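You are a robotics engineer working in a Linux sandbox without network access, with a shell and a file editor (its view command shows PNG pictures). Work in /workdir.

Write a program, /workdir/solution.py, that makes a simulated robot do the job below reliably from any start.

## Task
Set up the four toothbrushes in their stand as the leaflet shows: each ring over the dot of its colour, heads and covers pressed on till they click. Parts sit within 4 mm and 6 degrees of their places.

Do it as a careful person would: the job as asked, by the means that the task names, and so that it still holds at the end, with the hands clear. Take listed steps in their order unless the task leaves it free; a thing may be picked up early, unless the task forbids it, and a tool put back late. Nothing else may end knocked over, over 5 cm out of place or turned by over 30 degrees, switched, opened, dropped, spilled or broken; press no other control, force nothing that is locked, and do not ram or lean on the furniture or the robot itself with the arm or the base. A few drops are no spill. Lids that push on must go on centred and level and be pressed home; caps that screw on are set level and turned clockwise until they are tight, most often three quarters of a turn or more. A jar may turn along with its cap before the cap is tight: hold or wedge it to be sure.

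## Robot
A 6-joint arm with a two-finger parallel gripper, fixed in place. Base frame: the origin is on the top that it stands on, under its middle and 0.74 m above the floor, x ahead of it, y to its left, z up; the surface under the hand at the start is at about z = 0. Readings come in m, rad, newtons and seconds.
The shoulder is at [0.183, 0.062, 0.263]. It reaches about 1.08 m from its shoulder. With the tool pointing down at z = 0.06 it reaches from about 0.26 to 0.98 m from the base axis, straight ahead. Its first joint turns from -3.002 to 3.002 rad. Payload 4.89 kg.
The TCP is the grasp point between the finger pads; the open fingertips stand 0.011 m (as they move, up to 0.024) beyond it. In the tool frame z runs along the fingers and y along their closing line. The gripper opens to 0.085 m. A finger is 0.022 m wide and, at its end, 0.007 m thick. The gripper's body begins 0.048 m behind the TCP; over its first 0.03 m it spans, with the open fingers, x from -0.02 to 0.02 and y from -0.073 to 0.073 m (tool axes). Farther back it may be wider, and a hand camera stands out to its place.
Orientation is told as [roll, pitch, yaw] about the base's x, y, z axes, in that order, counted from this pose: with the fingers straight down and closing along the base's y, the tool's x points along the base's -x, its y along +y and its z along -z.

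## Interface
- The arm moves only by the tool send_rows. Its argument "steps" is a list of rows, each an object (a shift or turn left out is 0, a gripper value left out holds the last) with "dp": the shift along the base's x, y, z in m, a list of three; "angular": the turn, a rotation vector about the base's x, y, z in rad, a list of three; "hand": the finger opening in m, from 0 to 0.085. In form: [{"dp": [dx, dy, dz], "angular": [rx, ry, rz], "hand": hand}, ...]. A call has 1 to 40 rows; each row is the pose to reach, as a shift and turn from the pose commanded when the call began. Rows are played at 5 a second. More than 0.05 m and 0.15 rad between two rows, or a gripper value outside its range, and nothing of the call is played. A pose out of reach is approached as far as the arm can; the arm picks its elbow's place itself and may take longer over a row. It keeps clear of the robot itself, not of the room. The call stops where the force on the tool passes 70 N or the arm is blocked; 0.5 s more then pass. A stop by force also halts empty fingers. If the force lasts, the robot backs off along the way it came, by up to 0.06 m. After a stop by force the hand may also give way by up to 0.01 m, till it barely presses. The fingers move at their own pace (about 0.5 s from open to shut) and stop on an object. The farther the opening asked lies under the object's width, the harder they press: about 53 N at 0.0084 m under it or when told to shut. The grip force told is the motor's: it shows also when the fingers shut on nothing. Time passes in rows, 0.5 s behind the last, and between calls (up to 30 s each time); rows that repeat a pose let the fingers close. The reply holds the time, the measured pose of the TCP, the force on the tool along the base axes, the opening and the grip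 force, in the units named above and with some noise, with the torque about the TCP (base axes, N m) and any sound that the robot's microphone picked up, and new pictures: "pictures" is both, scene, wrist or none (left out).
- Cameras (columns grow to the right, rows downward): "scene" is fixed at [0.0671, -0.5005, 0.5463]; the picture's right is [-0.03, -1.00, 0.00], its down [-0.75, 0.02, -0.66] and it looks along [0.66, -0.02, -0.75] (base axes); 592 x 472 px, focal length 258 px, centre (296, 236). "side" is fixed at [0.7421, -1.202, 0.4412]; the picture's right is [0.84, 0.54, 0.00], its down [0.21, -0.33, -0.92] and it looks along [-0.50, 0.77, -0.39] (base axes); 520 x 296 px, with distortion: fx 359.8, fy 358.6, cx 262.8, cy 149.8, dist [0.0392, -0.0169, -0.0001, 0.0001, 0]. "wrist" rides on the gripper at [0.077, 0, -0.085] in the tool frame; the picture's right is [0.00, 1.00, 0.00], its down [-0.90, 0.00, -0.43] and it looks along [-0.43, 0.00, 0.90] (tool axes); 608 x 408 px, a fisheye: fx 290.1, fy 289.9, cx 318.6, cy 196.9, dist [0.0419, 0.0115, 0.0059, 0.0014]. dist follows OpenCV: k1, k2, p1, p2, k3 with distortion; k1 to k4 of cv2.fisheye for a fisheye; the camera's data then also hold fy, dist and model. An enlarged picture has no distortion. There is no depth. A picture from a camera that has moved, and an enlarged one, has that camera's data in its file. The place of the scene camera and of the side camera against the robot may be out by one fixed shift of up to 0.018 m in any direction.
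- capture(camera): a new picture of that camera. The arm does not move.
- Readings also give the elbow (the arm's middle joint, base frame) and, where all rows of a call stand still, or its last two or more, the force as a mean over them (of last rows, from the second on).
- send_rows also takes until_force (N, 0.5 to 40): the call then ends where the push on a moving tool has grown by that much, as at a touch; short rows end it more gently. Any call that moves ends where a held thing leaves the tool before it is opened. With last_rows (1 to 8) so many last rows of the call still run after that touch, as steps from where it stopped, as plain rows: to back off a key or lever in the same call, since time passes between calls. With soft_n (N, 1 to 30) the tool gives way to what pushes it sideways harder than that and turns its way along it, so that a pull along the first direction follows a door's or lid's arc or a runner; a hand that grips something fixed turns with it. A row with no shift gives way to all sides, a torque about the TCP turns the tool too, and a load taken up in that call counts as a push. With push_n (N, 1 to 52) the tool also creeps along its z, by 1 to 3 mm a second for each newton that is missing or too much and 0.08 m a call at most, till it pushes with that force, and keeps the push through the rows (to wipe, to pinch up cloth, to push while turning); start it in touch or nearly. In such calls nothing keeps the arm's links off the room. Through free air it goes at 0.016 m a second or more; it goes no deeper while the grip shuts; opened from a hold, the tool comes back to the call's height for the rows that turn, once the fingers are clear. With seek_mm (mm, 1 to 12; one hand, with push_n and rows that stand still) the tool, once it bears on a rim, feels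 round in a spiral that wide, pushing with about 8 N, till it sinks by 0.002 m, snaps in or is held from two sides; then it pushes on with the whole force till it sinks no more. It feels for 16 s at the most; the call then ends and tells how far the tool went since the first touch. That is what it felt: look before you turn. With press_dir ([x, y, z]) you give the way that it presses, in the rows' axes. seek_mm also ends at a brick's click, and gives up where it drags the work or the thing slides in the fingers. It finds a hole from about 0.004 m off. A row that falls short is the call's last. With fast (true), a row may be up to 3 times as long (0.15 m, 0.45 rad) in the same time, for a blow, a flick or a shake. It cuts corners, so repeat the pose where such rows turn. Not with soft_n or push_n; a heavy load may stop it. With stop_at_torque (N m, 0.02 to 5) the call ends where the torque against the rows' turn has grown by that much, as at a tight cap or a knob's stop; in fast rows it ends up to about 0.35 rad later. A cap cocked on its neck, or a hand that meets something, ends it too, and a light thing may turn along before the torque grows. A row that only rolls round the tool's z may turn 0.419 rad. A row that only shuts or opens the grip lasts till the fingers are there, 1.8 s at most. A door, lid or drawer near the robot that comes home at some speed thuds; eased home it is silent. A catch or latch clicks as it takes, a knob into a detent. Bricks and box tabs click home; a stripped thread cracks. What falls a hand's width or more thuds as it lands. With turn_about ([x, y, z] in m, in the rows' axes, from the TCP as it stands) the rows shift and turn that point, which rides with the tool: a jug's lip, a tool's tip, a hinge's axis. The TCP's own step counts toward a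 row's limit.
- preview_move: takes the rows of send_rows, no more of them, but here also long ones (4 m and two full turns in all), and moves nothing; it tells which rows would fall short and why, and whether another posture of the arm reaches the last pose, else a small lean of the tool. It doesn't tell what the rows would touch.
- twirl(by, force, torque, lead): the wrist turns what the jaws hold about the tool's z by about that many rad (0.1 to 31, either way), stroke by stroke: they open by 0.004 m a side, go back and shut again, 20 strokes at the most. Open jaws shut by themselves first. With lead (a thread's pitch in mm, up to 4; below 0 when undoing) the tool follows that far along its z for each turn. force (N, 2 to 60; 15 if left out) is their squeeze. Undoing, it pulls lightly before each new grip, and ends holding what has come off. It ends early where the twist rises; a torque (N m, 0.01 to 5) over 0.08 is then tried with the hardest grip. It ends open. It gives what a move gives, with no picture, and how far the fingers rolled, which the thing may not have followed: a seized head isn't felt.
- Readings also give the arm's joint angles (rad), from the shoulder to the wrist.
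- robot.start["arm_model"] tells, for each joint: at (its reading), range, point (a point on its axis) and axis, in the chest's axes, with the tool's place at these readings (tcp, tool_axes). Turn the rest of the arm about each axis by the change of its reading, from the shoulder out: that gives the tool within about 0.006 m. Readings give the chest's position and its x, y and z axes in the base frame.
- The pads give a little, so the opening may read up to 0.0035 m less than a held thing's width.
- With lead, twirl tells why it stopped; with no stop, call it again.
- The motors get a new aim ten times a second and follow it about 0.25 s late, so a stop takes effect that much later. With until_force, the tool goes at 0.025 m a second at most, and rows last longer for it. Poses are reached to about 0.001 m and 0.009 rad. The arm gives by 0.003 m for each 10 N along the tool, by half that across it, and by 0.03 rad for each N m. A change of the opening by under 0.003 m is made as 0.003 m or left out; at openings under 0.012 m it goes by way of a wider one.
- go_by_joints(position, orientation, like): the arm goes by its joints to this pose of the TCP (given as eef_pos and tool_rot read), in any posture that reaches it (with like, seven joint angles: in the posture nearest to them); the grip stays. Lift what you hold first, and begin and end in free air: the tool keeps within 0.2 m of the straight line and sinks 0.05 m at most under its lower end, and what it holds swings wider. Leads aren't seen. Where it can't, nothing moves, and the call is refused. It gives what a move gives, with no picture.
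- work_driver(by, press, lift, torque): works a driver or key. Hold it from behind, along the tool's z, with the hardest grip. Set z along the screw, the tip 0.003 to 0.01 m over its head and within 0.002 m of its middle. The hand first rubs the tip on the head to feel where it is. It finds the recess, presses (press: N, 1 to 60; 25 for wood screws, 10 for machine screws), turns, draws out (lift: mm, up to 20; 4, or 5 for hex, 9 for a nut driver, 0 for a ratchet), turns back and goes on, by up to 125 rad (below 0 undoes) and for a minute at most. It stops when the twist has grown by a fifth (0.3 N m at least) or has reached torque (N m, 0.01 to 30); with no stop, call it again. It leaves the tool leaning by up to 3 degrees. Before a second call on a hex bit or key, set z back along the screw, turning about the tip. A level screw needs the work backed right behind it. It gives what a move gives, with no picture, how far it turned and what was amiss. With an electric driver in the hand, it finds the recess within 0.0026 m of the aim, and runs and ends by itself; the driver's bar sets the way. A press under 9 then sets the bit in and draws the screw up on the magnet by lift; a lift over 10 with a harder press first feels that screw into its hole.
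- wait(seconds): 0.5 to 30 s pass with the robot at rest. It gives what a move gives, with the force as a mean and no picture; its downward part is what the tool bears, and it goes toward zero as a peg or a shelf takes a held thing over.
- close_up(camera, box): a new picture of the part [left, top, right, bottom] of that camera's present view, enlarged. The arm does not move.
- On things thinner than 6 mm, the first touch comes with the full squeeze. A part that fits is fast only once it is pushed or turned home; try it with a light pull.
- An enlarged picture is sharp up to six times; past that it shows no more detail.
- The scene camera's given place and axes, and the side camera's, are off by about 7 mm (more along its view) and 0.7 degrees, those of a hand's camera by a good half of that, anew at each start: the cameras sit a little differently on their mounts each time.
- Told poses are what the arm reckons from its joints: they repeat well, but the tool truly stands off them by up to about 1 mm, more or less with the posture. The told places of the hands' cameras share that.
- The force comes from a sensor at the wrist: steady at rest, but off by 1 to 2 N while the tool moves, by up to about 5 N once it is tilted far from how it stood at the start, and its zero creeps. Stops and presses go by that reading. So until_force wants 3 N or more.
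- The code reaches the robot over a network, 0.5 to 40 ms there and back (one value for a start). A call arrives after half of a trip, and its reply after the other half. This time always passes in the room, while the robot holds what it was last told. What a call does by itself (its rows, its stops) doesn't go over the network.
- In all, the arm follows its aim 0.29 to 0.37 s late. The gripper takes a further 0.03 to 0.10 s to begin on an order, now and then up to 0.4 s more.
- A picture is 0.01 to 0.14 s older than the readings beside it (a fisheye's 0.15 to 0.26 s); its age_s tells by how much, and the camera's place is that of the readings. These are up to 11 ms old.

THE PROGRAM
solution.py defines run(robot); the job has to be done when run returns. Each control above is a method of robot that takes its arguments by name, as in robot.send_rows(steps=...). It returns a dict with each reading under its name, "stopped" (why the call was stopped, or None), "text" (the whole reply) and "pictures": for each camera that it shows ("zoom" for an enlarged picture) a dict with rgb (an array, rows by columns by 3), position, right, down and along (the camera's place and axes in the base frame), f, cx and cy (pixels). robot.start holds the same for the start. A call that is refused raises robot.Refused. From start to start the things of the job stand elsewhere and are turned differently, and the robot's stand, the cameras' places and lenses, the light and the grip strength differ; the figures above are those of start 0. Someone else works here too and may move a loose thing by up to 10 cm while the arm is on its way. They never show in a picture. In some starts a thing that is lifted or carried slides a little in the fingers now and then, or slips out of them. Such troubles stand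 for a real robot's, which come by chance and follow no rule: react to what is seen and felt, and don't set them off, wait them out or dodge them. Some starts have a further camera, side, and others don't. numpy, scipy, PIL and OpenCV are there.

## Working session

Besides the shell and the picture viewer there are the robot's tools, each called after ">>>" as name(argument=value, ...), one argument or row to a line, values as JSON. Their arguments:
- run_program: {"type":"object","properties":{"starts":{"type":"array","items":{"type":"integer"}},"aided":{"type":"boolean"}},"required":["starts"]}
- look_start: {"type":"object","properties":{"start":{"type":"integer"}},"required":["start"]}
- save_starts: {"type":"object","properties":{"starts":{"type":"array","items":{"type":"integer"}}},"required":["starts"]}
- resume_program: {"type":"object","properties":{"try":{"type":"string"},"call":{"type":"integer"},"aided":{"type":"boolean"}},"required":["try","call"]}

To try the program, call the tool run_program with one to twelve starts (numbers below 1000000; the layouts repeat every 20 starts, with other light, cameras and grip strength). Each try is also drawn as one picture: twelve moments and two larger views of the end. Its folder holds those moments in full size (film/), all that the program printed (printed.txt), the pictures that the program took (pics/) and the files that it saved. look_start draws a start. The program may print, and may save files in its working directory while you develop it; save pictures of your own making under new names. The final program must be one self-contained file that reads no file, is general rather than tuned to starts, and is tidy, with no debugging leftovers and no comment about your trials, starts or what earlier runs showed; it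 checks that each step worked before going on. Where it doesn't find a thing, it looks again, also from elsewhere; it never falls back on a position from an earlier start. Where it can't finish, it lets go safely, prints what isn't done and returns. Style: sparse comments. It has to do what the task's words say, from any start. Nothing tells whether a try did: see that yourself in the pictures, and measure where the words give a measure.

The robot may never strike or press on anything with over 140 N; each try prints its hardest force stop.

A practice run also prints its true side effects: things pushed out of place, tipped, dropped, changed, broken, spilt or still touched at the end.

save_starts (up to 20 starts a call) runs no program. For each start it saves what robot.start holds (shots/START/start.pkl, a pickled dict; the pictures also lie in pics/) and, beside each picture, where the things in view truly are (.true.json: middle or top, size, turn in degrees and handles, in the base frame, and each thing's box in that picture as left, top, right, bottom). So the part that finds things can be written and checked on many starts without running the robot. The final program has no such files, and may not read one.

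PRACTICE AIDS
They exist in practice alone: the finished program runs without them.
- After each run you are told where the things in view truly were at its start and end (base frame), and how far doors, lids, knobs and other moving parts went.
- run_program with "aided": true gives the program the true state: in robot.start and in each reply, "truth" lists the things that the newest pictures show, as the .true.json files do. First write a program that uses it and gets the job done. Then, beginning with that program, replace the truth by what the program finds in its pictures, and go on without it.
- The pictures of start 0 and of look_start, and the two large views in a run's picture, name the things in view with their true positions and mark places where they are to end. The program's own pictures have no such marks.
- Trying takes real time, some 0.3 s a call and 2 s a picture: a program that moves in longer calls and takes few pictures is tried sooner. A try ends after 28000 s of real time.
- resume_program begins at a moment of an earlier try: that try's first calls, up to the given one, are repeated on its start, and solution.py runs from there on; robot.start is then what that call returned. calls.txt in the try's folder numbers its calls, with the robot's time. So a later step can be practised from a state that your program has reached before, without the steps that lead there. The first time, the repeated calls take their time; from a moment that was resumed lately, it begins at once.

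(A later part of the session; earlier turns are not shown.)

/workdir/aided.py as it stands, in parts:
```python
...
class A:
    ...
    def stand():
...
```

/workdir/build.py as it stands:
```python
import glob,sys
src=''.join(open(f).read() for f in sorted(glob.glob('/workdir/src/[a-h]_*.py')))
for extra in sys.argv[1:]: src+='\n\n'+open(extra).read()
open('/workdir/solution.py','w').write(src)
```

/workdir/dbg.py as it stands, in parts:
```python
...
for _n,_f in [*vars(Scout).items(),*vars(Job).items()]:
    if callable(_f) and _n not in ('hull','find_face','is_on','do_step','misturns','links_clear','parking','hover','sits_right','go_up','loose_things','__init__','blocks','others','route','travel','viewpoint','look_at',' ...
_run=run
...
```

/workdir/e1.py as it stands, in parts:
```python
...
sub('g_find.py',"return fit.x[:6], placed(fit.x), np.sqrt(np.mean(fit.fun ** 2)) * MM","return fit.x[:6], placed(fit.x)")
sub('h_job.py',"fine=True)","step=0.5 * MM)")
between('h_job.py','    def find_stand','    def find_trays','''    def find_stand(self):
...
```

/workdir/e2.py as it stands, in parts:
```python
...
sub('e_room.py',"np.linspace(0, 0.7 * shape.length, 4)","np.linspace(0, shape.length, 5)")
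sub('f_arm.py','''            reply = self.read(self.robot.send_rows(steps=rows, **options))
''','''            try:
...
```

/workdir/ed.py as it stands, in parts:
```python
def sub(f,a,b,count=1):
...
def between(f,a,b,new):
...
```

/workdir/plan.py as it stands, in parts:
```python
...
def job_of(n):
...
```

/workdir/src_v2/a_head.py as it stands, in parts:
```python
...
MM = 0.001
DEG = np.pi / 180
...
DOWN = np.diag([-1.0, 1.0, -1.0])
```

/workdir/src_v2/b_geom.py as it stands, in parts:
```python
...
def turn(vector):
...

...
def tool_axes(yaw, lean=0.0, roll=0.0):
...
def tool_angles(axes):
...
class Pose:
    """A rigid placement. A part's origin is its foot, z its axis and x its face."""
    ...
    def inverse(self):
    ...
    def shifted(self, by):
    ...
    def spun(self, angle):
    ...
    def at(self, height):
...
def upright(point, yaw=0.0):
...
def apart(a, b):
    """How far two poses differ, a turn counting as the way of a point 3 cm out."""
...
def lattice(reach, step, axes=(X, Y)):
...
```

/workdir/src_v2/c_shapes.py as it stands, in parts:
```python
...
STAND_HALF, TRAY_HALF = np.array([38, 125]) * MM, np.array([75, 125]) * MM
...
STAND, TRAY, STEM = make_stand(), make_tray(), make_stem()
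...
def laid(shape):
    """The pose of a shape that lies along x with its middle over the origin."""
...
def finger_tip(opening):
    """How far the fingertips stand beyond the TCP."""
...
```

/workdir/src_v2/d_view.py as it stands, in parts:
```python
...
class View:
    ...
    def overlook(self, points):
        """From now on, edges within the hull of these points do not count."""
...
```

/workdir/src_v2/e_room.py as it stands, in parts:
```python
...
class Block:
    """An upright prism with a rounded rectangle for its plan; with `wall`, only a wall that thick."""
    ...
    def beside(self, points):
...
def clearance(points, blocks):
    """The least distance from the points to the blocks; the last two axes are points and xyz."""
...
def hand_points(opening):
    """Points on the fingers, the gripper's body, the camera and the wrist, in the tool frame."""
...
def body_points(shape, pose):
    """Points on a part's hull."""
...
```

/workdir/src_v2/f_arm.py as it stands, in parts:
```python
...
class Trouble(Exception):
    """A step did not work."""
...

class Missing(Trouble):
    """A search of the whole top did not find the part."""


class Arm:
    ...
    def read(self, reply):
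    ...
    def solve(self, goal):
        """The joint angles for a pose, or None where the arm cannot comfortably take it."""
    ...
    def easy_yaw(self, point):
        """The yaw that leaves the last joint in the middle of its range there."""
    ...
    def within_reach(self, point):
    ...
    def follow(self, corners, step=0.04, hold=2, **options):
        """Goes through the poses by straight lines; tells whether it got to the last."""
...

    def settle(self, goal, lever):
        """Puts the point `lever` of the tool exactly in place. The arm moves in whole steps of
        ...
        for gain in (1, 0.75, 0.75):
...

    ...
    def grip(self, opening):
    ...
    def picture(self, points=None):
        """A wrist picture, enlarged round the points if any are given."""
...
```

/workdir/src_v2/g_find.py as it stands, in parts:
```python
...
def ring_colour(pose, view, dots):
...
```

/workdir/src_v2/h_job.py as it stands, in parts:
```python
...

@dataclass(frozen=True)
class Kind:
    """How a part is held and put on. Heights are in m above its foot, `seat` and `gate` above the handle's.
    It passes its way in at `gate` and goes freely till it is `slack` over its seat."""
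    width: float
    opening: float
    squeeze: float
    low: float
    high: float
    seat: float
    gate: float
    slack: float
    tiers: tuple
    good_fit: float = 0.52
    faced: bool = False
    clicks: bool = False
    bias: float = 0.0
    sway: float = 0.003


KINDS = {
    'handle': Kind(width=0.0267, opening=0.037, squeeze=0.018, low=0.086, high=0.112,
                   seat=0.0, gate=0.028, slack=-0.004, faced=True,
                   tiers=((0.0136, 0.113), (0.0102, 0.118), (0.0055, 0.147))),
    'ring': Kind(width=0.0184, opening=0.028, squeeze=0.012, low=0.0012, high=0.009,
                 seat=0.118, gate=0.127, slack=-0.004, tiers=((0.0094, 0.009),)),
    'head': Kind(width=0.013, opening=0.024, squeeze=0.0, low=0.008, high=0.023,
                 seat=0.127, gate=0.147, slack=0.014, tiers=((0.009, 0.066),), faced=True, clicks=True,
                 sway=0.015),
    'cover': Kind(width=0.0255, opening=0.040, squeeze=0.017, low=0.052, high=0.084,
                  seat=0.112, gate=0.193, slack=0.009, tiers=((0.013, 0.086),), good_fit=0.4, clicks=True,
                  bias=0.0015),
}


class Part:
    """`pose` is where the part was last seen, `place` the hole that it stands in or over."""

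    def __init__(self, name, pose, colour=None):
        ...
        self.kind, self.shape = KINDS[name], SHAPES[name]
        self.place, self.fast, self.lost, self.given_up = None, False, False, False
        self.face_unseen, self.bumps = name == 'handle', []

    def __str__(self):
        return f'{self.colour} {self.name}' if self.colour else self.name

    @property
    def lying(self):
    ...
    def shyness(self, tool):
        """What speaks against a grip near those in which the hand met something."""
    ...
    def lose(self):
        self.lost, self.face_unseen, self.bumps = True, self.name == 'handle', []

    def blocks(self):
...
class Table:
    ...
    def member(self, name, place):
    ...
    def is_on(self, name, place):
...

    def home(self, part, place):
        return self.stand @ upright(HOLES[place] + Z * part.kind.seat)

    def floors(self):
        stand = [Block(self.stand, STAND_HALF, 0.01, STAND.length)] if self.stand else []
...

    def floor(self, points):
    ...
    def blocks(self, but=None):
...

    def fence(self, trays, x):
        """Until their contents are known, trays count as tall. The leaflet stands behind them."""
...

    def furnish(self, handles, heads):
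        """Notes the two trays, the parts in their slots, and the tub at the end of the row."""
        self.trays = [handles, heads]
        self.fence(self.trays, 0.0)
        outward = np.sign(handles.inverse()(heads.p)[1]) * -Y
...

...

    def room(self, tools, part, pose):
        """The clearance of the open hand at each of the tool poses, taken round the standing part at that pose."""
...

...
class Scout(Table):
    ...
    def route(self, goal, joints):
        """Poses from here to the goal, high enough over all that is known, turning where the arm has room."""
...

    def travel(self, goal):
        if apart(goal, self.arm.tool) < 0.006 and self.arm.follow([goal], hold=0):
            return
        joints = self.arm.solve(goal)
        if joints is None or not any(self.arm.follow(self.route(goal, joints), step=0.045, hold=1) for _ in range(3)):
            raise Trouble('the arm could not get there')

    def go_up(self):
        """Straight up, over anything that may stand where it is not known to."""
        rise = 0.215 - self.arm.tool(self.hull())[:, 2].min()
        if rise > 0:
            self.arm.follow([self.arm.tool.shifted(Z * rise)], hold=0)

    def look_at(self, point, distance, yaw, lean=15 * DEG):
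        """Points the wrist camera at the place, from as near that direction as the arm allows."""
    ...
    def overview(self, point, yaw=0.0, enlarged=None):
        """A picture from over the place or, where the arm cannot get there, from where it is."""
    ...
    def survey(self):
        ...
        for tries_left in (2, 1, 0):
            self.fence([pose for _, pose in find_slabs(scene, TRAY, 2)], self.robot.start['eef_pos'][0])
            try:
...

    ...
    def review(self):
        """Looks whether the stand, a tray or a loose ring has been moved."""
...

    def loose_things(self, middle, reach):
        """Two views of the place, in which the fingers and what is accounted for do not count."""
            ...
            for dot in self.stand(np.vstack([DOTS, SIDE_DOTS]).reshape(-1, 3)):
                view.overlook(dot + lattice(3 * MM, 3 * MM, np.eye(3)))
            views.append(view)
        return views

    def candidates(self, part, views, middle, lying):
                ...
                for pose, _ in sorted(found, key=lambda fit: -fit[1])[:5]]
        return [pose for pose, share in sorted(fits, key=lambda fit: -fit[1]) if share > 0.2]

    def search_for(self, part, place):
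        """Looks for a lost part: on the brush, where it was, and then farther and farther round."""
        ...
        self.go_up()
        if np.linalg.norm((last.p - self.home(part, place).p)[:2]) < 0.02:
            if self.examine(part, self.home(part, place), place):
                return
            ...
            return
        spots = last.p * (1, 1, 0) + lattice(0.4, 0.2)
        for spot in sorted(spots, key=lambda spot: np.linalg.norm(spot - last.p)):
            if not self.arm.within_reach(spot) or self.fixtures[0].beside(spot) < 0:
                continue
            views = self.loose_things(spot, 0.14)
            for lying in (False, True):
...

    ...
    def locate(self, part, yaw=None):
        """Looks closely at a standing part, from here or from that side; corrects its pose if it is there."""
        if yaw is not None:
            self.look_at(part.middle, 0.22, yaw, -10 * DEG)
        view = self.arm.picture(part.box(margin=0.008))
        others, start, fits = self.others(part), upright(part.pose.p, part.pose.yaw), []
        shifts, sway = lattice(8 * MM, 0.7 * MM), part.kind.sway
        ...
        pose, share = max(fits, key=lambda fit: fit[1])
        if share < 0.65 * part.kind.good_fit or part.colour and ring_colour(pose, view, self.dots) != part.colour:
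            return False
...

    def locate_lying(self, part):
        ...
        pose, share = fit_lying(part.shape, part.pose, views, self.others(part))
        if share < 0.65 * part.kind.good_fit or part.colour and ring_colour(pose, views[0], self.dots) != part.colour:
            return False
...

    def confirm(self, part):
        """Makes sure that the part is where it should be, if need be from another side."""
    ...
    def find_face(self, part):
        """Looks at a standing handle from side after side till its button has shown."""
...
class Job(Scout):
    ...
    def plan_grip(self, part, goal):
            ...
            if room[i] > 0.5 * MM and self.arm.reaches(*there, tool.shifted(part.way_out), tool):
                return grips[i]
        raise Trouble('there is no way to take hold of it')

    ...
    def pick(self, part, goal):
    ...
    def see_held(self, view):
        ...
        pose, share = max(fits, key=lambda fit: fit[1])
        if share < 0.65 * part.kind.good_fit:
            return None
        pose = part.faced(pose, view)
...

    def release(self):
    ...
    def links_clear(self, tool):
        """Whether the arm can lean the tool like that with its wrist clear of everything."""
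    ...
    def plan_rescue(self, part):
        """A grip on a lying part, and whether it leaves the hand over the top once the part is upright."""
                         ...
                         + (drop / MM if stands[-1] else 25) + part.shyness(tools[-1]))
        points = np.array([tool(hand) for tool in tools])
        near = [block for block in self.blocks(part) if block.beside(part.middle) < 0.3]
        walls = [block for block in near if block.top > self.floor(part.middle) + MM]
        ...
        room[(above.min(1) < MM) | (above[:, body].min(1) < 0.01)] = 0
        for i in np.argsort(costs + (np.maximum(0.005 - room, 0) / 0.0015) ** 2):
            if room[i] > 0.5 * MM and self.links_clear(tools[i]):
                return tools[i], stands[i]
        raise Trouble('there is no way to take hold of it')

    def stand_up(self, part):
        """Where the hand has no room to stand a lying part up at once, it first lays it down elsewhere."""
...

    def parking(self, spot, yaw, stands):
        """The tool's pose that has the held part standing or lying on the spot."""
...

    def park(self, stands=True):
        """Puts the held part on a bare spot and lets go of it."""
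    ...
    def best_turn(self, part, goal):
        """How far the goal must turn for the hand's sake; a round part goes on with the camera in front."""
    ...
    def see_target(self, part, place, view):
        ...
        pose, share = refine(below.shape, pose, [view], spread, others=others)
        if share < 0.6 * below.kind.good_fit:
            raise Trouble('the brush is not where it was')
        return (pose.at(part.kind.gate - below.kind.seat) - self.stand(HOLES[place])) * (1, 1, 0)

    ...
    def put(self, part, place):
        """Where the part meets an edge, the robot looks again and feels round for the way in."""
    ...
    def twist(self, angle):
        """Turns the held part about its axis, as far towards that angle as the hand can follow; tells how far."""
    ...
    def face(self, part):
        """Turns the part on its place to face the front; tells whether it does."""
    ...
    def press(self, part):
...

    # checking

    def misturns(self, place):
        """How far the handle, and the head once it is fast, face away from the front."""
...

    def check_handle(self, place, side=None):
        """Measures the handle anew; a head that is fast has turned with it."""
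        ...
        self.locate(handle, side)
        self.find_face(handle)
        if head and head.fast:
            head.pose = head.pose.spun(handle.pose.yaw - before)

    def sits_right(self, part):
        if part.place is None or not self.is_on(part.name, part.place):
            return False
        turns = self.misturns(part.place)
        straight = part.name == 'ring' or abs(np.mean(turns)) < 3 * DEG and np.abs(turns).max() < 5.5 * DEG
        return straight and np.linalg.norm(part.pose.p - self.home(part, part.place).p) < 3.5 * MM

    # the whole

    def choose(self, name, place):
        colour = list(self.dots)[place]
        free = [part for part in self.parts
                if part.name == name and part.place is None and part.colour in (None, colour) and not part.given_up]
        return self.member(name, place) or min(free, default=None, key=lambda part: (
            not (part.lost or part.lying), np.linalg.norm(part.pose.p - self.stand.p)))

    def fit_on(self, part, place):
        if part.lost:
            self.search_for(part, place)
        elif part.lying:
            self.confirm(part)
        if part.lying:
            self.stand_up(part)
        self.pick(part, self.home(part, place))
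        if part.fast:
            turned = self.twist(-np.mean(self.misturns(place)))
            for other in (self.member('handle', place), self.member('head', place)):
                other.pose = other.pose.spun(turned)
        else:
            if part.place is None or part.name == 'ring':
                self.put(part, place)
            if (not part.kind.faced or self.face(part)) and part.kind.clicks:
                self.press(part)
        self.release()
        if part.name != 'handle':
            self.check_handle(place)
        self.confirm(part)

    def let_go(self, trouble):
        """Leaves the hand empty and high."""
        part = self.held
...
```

View /workdir/v/a.png

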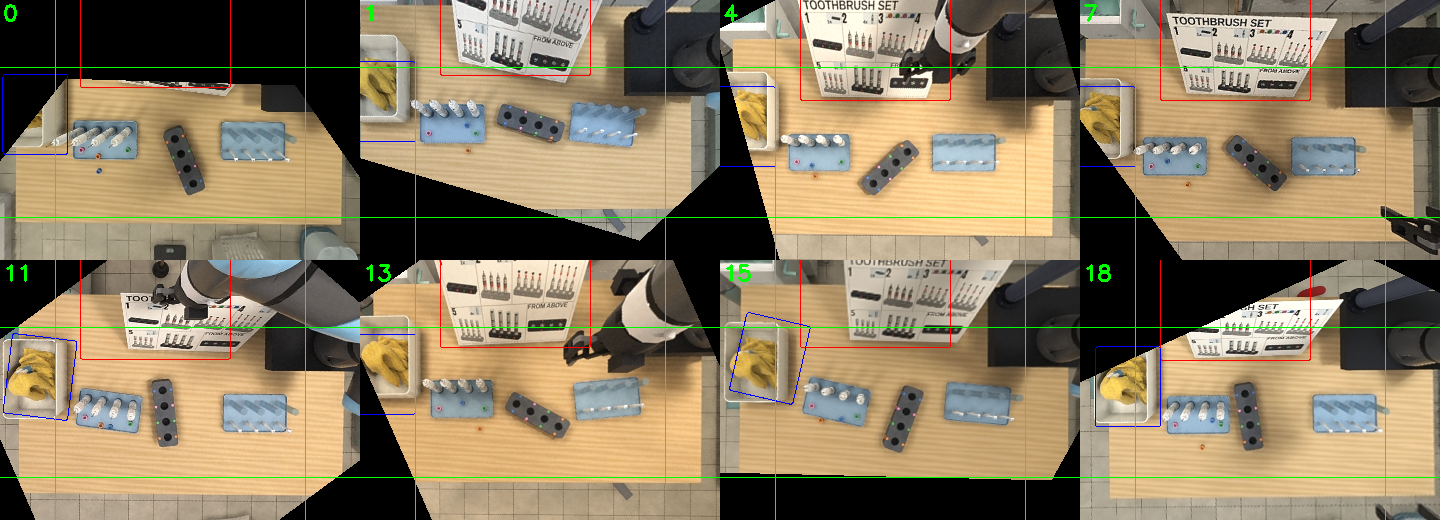

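```bash
cd /workdir; cat > /tmp/e.py <<'E'
from ed import *
f='h_job.py'
between(f,"@dataclass(frozen=True)","class Part:",'''@dataclass(frozen=True)
class Kind:
    """How a part is held, put on and told in a picture. Lengths are in m."""
    width: float
    opening: float
    squeeze: float
    low: float  # the pads may bear from this height over its foot
    high: float  # to this one
    seat: float  # where its foot ends, over the handle's foot
    gate: float  # where its foot passes the way in
    slack: float  # it goes freely till it is this far over its seat
    tiers: tuple  # radius and top of each part of its hull
    good_fit: float  # shares of its outline that lie on edges
    least_fit: float
    lying_fit: float
    faced: bool = False
    clicks: bool = False
    bias: float = 0.0
    sway: float = 0.003


KINDS = {
    'handle': Kind(width=0.0267, opening=0.037, squeeze=0.018, low=0.086, high=0.112, seat=0.0, gate=0.028,
                   slack=-0.004, tiers=((0.0136, 0.113), (0.0102, 0.118), (0.0055, 0.147)),
                   good_fit=0.52, least_fit=0.34, lying_fit=0.46, faced=True),
    'ring': Kind(width=0.0184, opening=0.028, squeeze=0.012, low=0.0012, high=0.009, seat=0.118, gate=0.127,
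                 slack=-0.004, tiers=((0.0094, 0.009),), good_fit=0.58, least_fit=0.5, lying_fit=0.2),
    'head': Kind(width=0.013, opening=0.024, squeeze=0.0, low=0.008, high=0.023, seat=0.127, gate=0.147,
                 slack=0.014, tiers=((0.009, 0.066),), good_fit=0.52, least_fit=0.4, lying_fit=0.36,
                 faced=True, clicks=True, sway=0.015),
    'cover': Kind(width=0.0255, opening=0.040, squeeze=0.017, low=0.052, high=0.084, seat=0.112, gate=0.193,
                  slack=0.009, tiers=((0.013, 0.086),), good_fit=0.4, least_fit=0.26, lying_fit=0.3,
                  clicks=True, bias=0.0015),
}
STEPS = list(KINDS)


''')
sub(f,"        self.place, self.fast, self.lost, self.given_up = None, False, False, False\n        self.face_unseen, self.bumps = name == 'handle', []\n",
"        self.place, self.fast, self.lost, self.face_unseen = None, False, False, name == 'handle'\n        self.tries, self.bumps = 10, []\n")
sub(f,"        self.lost, self.face_unseen, self.bumps = True, self.name == 'handle', []\n","        self.lost, self.face_unseen = True, self.name == 'handle'\n")
sub(f,"""    def __str__(self):
        return f'{self.colour} {self.name}' if self.colour else self.name

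""","")
sub(f,"        if share < 0.65 * part.kind.good_fit or part.colour and ring_colour(pose, view, self.dots)","        if share < part.kind.least_fit or part.colour and ring_colour(pose, view, self.dots)")
sub(f,"        if share < 0.65 * part.kind.good_fit or part.colour and ring_colour(pose, views[0], self.dots)","        if share < part.kind.lying_fit or part.colour and ring_colour(pose, views[0], self.dots)")
sub(f,"        if share < 0.65 * part.kind.good_fit:\n","        if share < part.kind.least_fit:\n")
sub(f,"        if share < 0.6 * below.kind.good_fit:\n","        if share < below.kind.least_fit:\n")
# fence and area
between(f,"    def fence(self, trays, x):","    def furnish",'''    def fence(self, trays, otherwise):
        """Until their contents are known, trays count as tall. The leaflet stands behind them."""
        places = np.array([tray.p for tray in trays] or [otherwise])
        back = places[:, 0].min() - TRAY_HALF[0] - 0.13
        self.fixtures = [Block(upright((back - 0.3, places[:, 1].mean(), 0)), (0.3, 0.7), 0.01, 0.295)]
        self.fixtures += [Block(tray, TRAY_HALF + 0.02, 0.01, 0.155) for tray in trays]

    def in_play(self, point):
        """Whether the point is on the open top round the trays."""
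        ahead, aside, _ = point - (self.trays[0].p + self.trays[1].p) / 2
        return ahead < 0.38 and abs(aside) < 0.68 and all(block.beside(point) > 0 for block in self.fixtures)

''')
sub(f,"self.fence(self.trays, 0.0)","self.fence(self.trays, handles.p)")
sub(f,"self.robot.start['eef_pos'][0])","self.robot.start['eef_pos'])")
sub(f,"""            if not self.arm.within_reach(spot) or self.fixtures[0].beside(spot) < 0:
                continue
""","")
sub(f,"""        spots = last.p * (1, 1, 0) + lattice(0.4, 0.2)
        for spot in sorted(spots, key=lambda spot: np.linalg.norm(spot - last.p)):
""","""        spots = [spot for spot in last.p * (1, 1, 0) + lattice(0.8, 0.2) if self.is_open(spot)]
        for spot in sorted(spots, key=lambda spot: np.linalg.norm(spot - last.p)):
""")
sub(f,"""    def in_play(self, point):
        \"\"\"Whether the point is on the open top round the trays.\"\"\"
        ahead, aside, _ = point - (self.trays[0].p + self.trays[1].p) / 2
        return ahead < 0.38 and abs(aside) < 0.68 and all(block.beside(point) > 0 for block in self.fixtures)

""","")
sub(f,"""    def loose_things(self, middle, reach):""","""    def is_open(self, point):
        \"\"\"Whether the point is on the open top round the trays.\"\"\"
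        ahead, aside, _ = point - (self.trays[0].p + self.trays[1].p) / 2
        fenced = any(block.beside(point) < 0 for block in self.fixtures)
        return ahead < 0.4 and abs(aside) < 0.7 and self.arm.within_reach(point) and not fenced

    def loose_things(self, middle, reach):""")
sub(f,"""                view.overlook(dot + lattice(3 * MM, 3 * MM, np.eye(3)))
""","""                view.overlook(dot + lattice(3 * MM, 3 * MM, np.eye(3)))
            for tray, (outer, inner) in itertools.product(self.trays, zip(TRAY.lines[:4], TRAY.lines[4:])):
                view.overlook(tray(np.vstack([outer, inner])))
""")
sub(f,"if share > 0.2]\n","if share > 0.2 and self.is_open(pose.p)]\n")
sub(f,"""        return [pose for pose, share in sorted(fits, key=lambda fit: -fit[1]) if share > 0.2 and self.is_open(pose.p)]
""","""        fits.sort(key=lambda fit: -fit[1])
        return [pose for pose, share in fits if share > 0.2 and self.is_open(pose.at(shape.length / 2))]
""")
# ring on the brush
sub(f,"""        if np.linalg.norm((last.p - self.home(part, place).p)[:2]) < 0.02:
            if self.examine""","""        if self.is_over(part, place):
            if self.examine""")
sub(f,"    def floors(self):","""    def is_over(self, part, place):
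        return np.linalg.norm((part.pose.p - self.home(part, place).p)[:2]) < 0.02

    def floors(self):""")
sub(f,"    def room(self, tools, part, pose):",'''    def walls(self, part):
        """What stands up from the floor near the part."""
        return [block for block in self.blocks(part)
                if block.beside(part.middle) < 0.3 and block.top > self.floor(part.middle) + MM]

    def low_room(self, tools, part, opening):
        """The clearance of the hand at each of the tool poses, close over the floor by the part."""
        hand, walls = hand_points(opening), self.walls(part)
        points, body = np.array([tool(hand) for tool in tools]), hand[:, 2] < -0.04
        above = points[..., 2] - self.floor(points)
        room = np.minimum(clearance(points[:, ~body], walls), clearance(points[:, body], walls) - 0.008)
        return np.where((above.min(1) < MM) | (above[:, body].min(1) < 0.01), 0, room)

    def room(self, tools, part, pose):''')
between(f,"        points = np.array([tool(hand) for tool in tools])\n        near = [block","        for i in np.argsort(costs + (np.maximum(0.005",'''        points = np.array([(pose.inverse() @ tool)(hand) for tool in tools])
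        room = np.minimum(self.low_room(tools, part, kind.opening), clearance(points, Part(part.name, Pose()).blocks()))
''')
sub(f,"""                return tools[i], stands[i]
        raise Trouble('there is no way to take hold of it')""","""                return tools[i], stands[i]
        raise HemmedIn('there is no way to take hold of it')""")
sub(f,"""                return grips[i]
        raise Trouble('there is no way to take hold of it')""","""                return grips[i]
        raise HemmedIn('there is no way to take hold of it')""")
sub('f_arm.py','class Missing(Trouble):','''class HemmedIn(Trouble):
    """The hand has no room to take the part where it is."""


class Missing(Trouble):''')
sub(f,"    def parking(self, spot, yaw, stands):",'''    def plan_drag(self, part):
        """A pose in which the shut fingertips bear on the part, and a stroke that draws it into the open."""
        hull, walls = body_points(part.shape, part.pose), self.walls(part)

        def crowding(bearing):
            path = hull + np.linspace(0.004, 0.02, 5)[:, None, None] * turn(Z * bearing)[:, 0]
            gaps = np.min([wall.beside(path) for wall in walls], 0, initial=0.015)
            return -(gaps.mean() + gaps.min(1).mean()) / MM

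        crowdings = {bearing: crowding(bearing) for bearing in np.arange(16) * np.pi / 8}
        crests = [part.pose.at(part.shape.length)]
        if part.lying:
            crests = [part.pose.at(part.kind.high * t) + Z * part.shape.radius for t in (0.2, 0.55, 0.9)]
        tilts, tools, strokes, costs = np.radians([0, 14, -14, 28, -28]), [], [], []
        for bearing, quarter, lean, roll, crest, lead in itertools.product(
                sorted(crowdings, key=crowdings.get)[:5], range(4), tilts, tilts, crests, (0.6, 0, -0.6)):
            way, axes = turn(Z * bearing)[:, 0], tool_axes(bearing + quarter * np.pi / 2, lean, roll)
            half = 0.007 if quarter % 2 else 0.011
            tools.append(Pose(crest - lead * half * way - finger_tip(0) * axes[:, 2], axes))
            strokes.append(way * (2 * half * (1 + lead) if part.lying else 0.025))
            costs.append(crowdings[bearing] + 8 * (abs(lean) + abs(roll)) - 200 * strokes[-1] @ way + abs(lead)
                         + part.shyness(tools[-1]))
        ends = [tool.shifted(stroke) for tool, stroke in zip(tools, strokes)]
        room = np.minimum(self.low_room(tools, part, 0), self.low_room(ends, part, 0))
        for i in np.argsort(costs + (np.maximum(0.005 - room, 0) / 0.0015) ** 2):
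            if room[i] > MM and self.links_clear(tools[i]):
                return tools[i], strokes[i]
        raise Trouble('there is no way to get at it')

    def drag(self, part):
        """Draws a part that cannot be gripped away from what hems it in."""
        arm, lightly = self.arm, {'push_n': 4, 'press_dir': [0, 0, -1]}
        tool, stroke = self.plan_drag(part)
        part.bumps.append(tool)
        self.go_up()
        arm.opening = 0.0
        self.travel(tool.shifted(0.2 * Z))
        arm.follow([tool.shifted(0.06 * Z)], hold=0)
        if arm.follow([tool.shifted(0.008 * Z)], step=0.005, hold=0, until_force=5):
            arm.follow([arm.tool], hold=8, **lightly)
            arm.follow([arm.tool.shifted(stroke)], step=0.003, **lightly)
        part.pose = part.pose.shifted(stroke)
        part.lose()

    def parking(self, spot, yaw, stands):''')
sub(f,"    # checking\n",'''    def tamp(self, ring, place):
        """Pushes a ring that hangs askew on its handle down onto its seat."""
        arm, home = self.arm, self.member('handle', place).pose @ upright(Z * ring.kind.seat)
        arm.opening = 0.0145
        self.in_hand = Pose(Z * (ring.shape.length + finger_tip(arm.opening)), DOWN).inverse()
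        tool = home.spun(self.best_turn(ring, home)) @ self.in_hand.inverse()
        self.travel(tool.shifted(0.04 * Z))
        arm.follow([tool], step=0.002, hold=0, until_force=6)
        ring.lose()

    # checking
''')
sub(f,"""        self.find_face(handle)
        if head and head.fast:
            head.pose = head.pose.spun(handle.pose.yaw - before)
""","""        self.find_face(handle)
        if head and head.fast:
            head.pose = head.pose.spun(handle.pose.yaw - before)
        for part in self.parts:
            if handle.face_unseen and part.place == place:
                part.lose()
""")
between(f,"    def sits_right(self, part):",None,'''    def sits_right(self, part):
        """Whether the part is home; the topmost part of a brush also answers for the way it faces."""
        if part.place is None or not self.is_on(part.name, part.place):
            return False
        turns = self.misturns(part.place)
        straight = abs(np.mean(turns)) < 2.5 * DEG and np.abs(turns).max() < 5.5 * DEG
        covered = any(self.is_on(name, part.place) and KINDS[name].clicks for name in STEPS[STEPS.index(part.name) + 1:])
        home = np.linalg.norm(part.pose.p - self.home(part, part.place).p) < 3.5 * MM
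        return covered or home and (straight or part.name == 'ring')

    # the whole

    def choose(self, name, place):
        """The part that is on that brush already, else a fallen one, else the nearest."""
        colour = list(self.dots)[place]
        free = [part for part in self.parts
                if part.name == name and part.place is None and part.colour in (None, colour) and part.tries > 0]
        return self.member(name, place) or min(free, default=None, key=lambda part: (
            not (part.lost or part.lying), np.linalg.norm(part.pose.p - self.stand.p)))

    def fit_on(self, part, place):
        if part.name == 'ring' and self.is_over(part, place):
            self.tamp(part, place)
        if part.lost:
            self.search_for(part, place)
            if part.place is not None and (part.name == 'ring' or self.sits_right(part)):
                return
        elif part.lying:
            self.confirm(part)
        if part.lying:
            self.stand_up(part)
        self.pick(part, self.home(part, place))
        if part.fast:
            turned = self.twist(-np.mean(self.misturns(place)))
            for other in (self.member('handle', place), self.member('head', place)):
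                other.pose = other.pose.spun(turned)
        else:
            if part.place is None:
                self.put(part, place)
            if (not part.kind.faced or self.face(part)) and part.kind.clicks:
                self.press(part)
        self.release()
        if part.name != 'handle':
            self.check_handle(place)
        self.confirm(part)

    def recover(self, part, place, trouble):
        """Leaves the hand empty and high, and looks what has changed."""
        if self.held and isinstance(trouble, Dropped):
            part.pose, self.held = self.arm.tool @ self.in_hand, None
            part.lose()
            self.arm.grip(part.kind.opening)
        elif self.held and part.place is not None:
            self.release()
        elif isinstance(trouble, HemmedIn) and (part.lying or part.name == 'ring'):
            self.drag(part)
        self.go_up()
        self.review()
        if self.held:
            self.park()
        if part.name != 'handle' and self.is_on('handle', place):
            self.check_handle(place, self.stand.yaw + np.pi)

    def install(self, part, place):
        """Works on one part of one brush till it sits right or its tries are used up."""
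        trouble = None
        while trouble or part.tries > 0 and self.is_ready(part.name, place) and not self.sits_right(part):
            try:
                if trouble:
                    self.recover(part, place, trouble)
                    trouble = None
                else:
                    part.tries -= 1
                    self.fit_on(part, place)
            except Trouble as error:
                part.tries -= 5 if isinstance(error, Missing) else bool(trouble)
                trouble = self.faults[part.name, place] = error
                if part.tries < -8:
                    raise

    def build(self, place, names):
        for name in names:
            if part := self.choose(name, place):
                self.install(part, place)

    def work(self):
        """Each step of the leaflet is done on all four brushes, after a check of the steps before it."""
        self.survey()
        for step, place in itertools.product(range(len(STEPS)), range(4)):
            self.build(place, STEPS[:step + 1])
        for place in range(4):
            if self.is_on('handle', place):
                self.check_handle(place, self.stand.yaw + np.pi)
            self.build(place, STEPS)
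        self.overview(self.stand.at(0.15))

    def give_up(self):
        """Sets down what the hand still holds, and lifts the hand."""
        with suppress(Trouble):
            if self.held:
                self.arm.follow([self.arm.tool.shifted(-self.arm.tool.p[2] * Z)], step=0.005, until_force=4)
                self.release()
        self.go_up()

    def report(self):
        for (place, colour), name in itertools.product(enumerate(self.dots or ()), STEPS):
            part = self.member(name, place)
            if not (part and self.sits_right(part)):
                otherwise = 'it does not sit right' if part else 'it was not put on'
                print(f'The {name} of the {colour} brush is not done: {self.faults.get((name, place), otherwise)}.')


def run(robot):
    job = Job(robot)
    try:
        job.work()
    except Trouble as trouble:
        print(f'The job is not finished: {trouble}.')
        job.give_up()
    job.report()
''')
sub(f,"    def home(self, part, place):","""    def is_ready(self, name, place):
        return all(self.is_on(earlier, place) for earlier in STEPS[:STEPS.index(name)])

    def home(self, part, place):""")
# locate from a side never raises
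sub(f,"""        if yaw is not None:
            self.look_at(part.middle, 0.22, yaw, -10 * DEG)
""","""        if yaw is not None:
            with suppress(Trouble):
                self.look_at(part.middle, 0.22, yaw, -10 * DEG)
""")
between(f,"    def travel(self, goal):","    def go_up",'''    def travel(self, goal):
        arm, joints = self.arm, self.arm.solve(goal)
        if apart(goal, arm.tool) < 0.006 and arm.follow([goal], hold=0):
            return
        for attempt in range(0 if joints is None else 3):
            if attempt == 2 and self.stand:
                arm.unwind(self.stand.p)
            if arm.follow(self.route(goal, joints), step=0.045, hold=1):
                return
        raise Trouble('the arm could not get there')

''')
sub('f_arm.py',"    def settle(self, goal, lever):",'''    def unwind(self, point, height=0.47):
        """Where straight lines get nowhere: rises, and goes by the joints into its usual posture over the point."""
        self.follow([self.tool.shifted(Z * max(0.0, height - self.tool.p[2]))])
        yaw = self.easy_yaw(point)
        goal, like = Pose([*point[:2], height], tool_axes(yaw)), np.zeros(7)
        if self.tool.p[2] > height - 0.05 and self.solve(goal) is not None:
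            like[self.moving] = self.solve(goal)
            with suppress(self.robot.Refused):
                self.read(self.robot.go_by_joints(position=goal.p.tolist(), orientation=[0, 0, yaw], like=like.tolist()))
            self.aim = self.tool

    def settle(self, goal, lever):''')
E
./go.sh; sed -i "s/'hull','find_face'/'hull','is_open','build','report','find_face'/" dbg.py; python3 build.py dbg.py; python3 - <<'E'
from plan import *
import time
j=job_of(4)
p=j.parts[4]; print(p.name,p.pose.p)
for yaw in (0,45,90,135,180,270):
    p.pose=upright([0.384,-0.335,0.0044],yaw*DEG)@laid(p.shape); t=time.time()
    try: r=j.plan_rescue(p); print(yaw,'grip',r[1],tool_angles(r[0].R)/DEG)
    except Trouble as e:
        tool,s=j.plan_drag(p); print(yaw,'drag',tool.p*1000,tool_angles(tool.R)/DEG,s*1000,round(time.time()-t,1))
E
```

```text
built
head [ 0.37 -0.35  0.  ]
0 drag [ 378.55 -335.     41.84] [-0.  0.  0.] [-35.2   0.    0. ] 5.2
45 grip False [45.  0.  0.]
90 drag [ 379.33 -367.82   41.84] [45.  0.  0.] [24.89 24.89  0.  ] 5.3
135 drag [ 408.57 -359.57   41.84] [135.   0.   0.] [-24.89  24.89   0.  ] 5.5
180 grip False [180. -20.   0.]
270 grip True [-90.  56.   0.]
```

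```bash
cd /workdir; ls; wc -l src/*.py solution.py; cat go.sh; cat build.py
```

```text
aided.py
base.py
bt.py
bt2.py
bt3.py
bt4.py
bt5.py
build.py
cal.py
dbg.py
dev.py
dims.py
e1.py
e2.py
e3.py
e4.py
ed.py
ev.sh
geo.py
go.sh
held.py
mont.py
pics
plan.py
prof.py
runs
sh.py
shots
sl.py
solution.py
src
src_v1
src_v2
start0
summ.py
t1.py
t10.py
t11.py
t12.py
t2.py
t3.py
t4.py
t5.py
t6.py
t7.py
t8.py
t9.py
tab.py
tl.py
tr.sh
trace.txt
tv.py
v
vis.py
x1.py
x2.py
x_cfg.py
x_drop.py
x_hand.py
    15 src/a_head.py
    87 src/b_geom.py
   112 src/c_shapes.py
   217 src/d_view.py
    57 src/e_room.py
   169 src/f_arm.py
   159 src/g_find.py
   977 src/h_job.py
  1873 solution.py
  3666 total
#!/bin/sh
cd /workdir; PYTHONPATH=/workdir python3 /tmp/e.py && python3 build.py ${1:-dbg.py} && python3 -c "import solution" && echo built
import glob,sys
src=''.join(open(f).read() for f in sorted(glob.glob('/workdir/src/[a-h]_*.py')))
for extra in sys.argv[1:]: src+='\n\n'+open(extra).read()
open('/workdir/solution.py','w').write(src)
```

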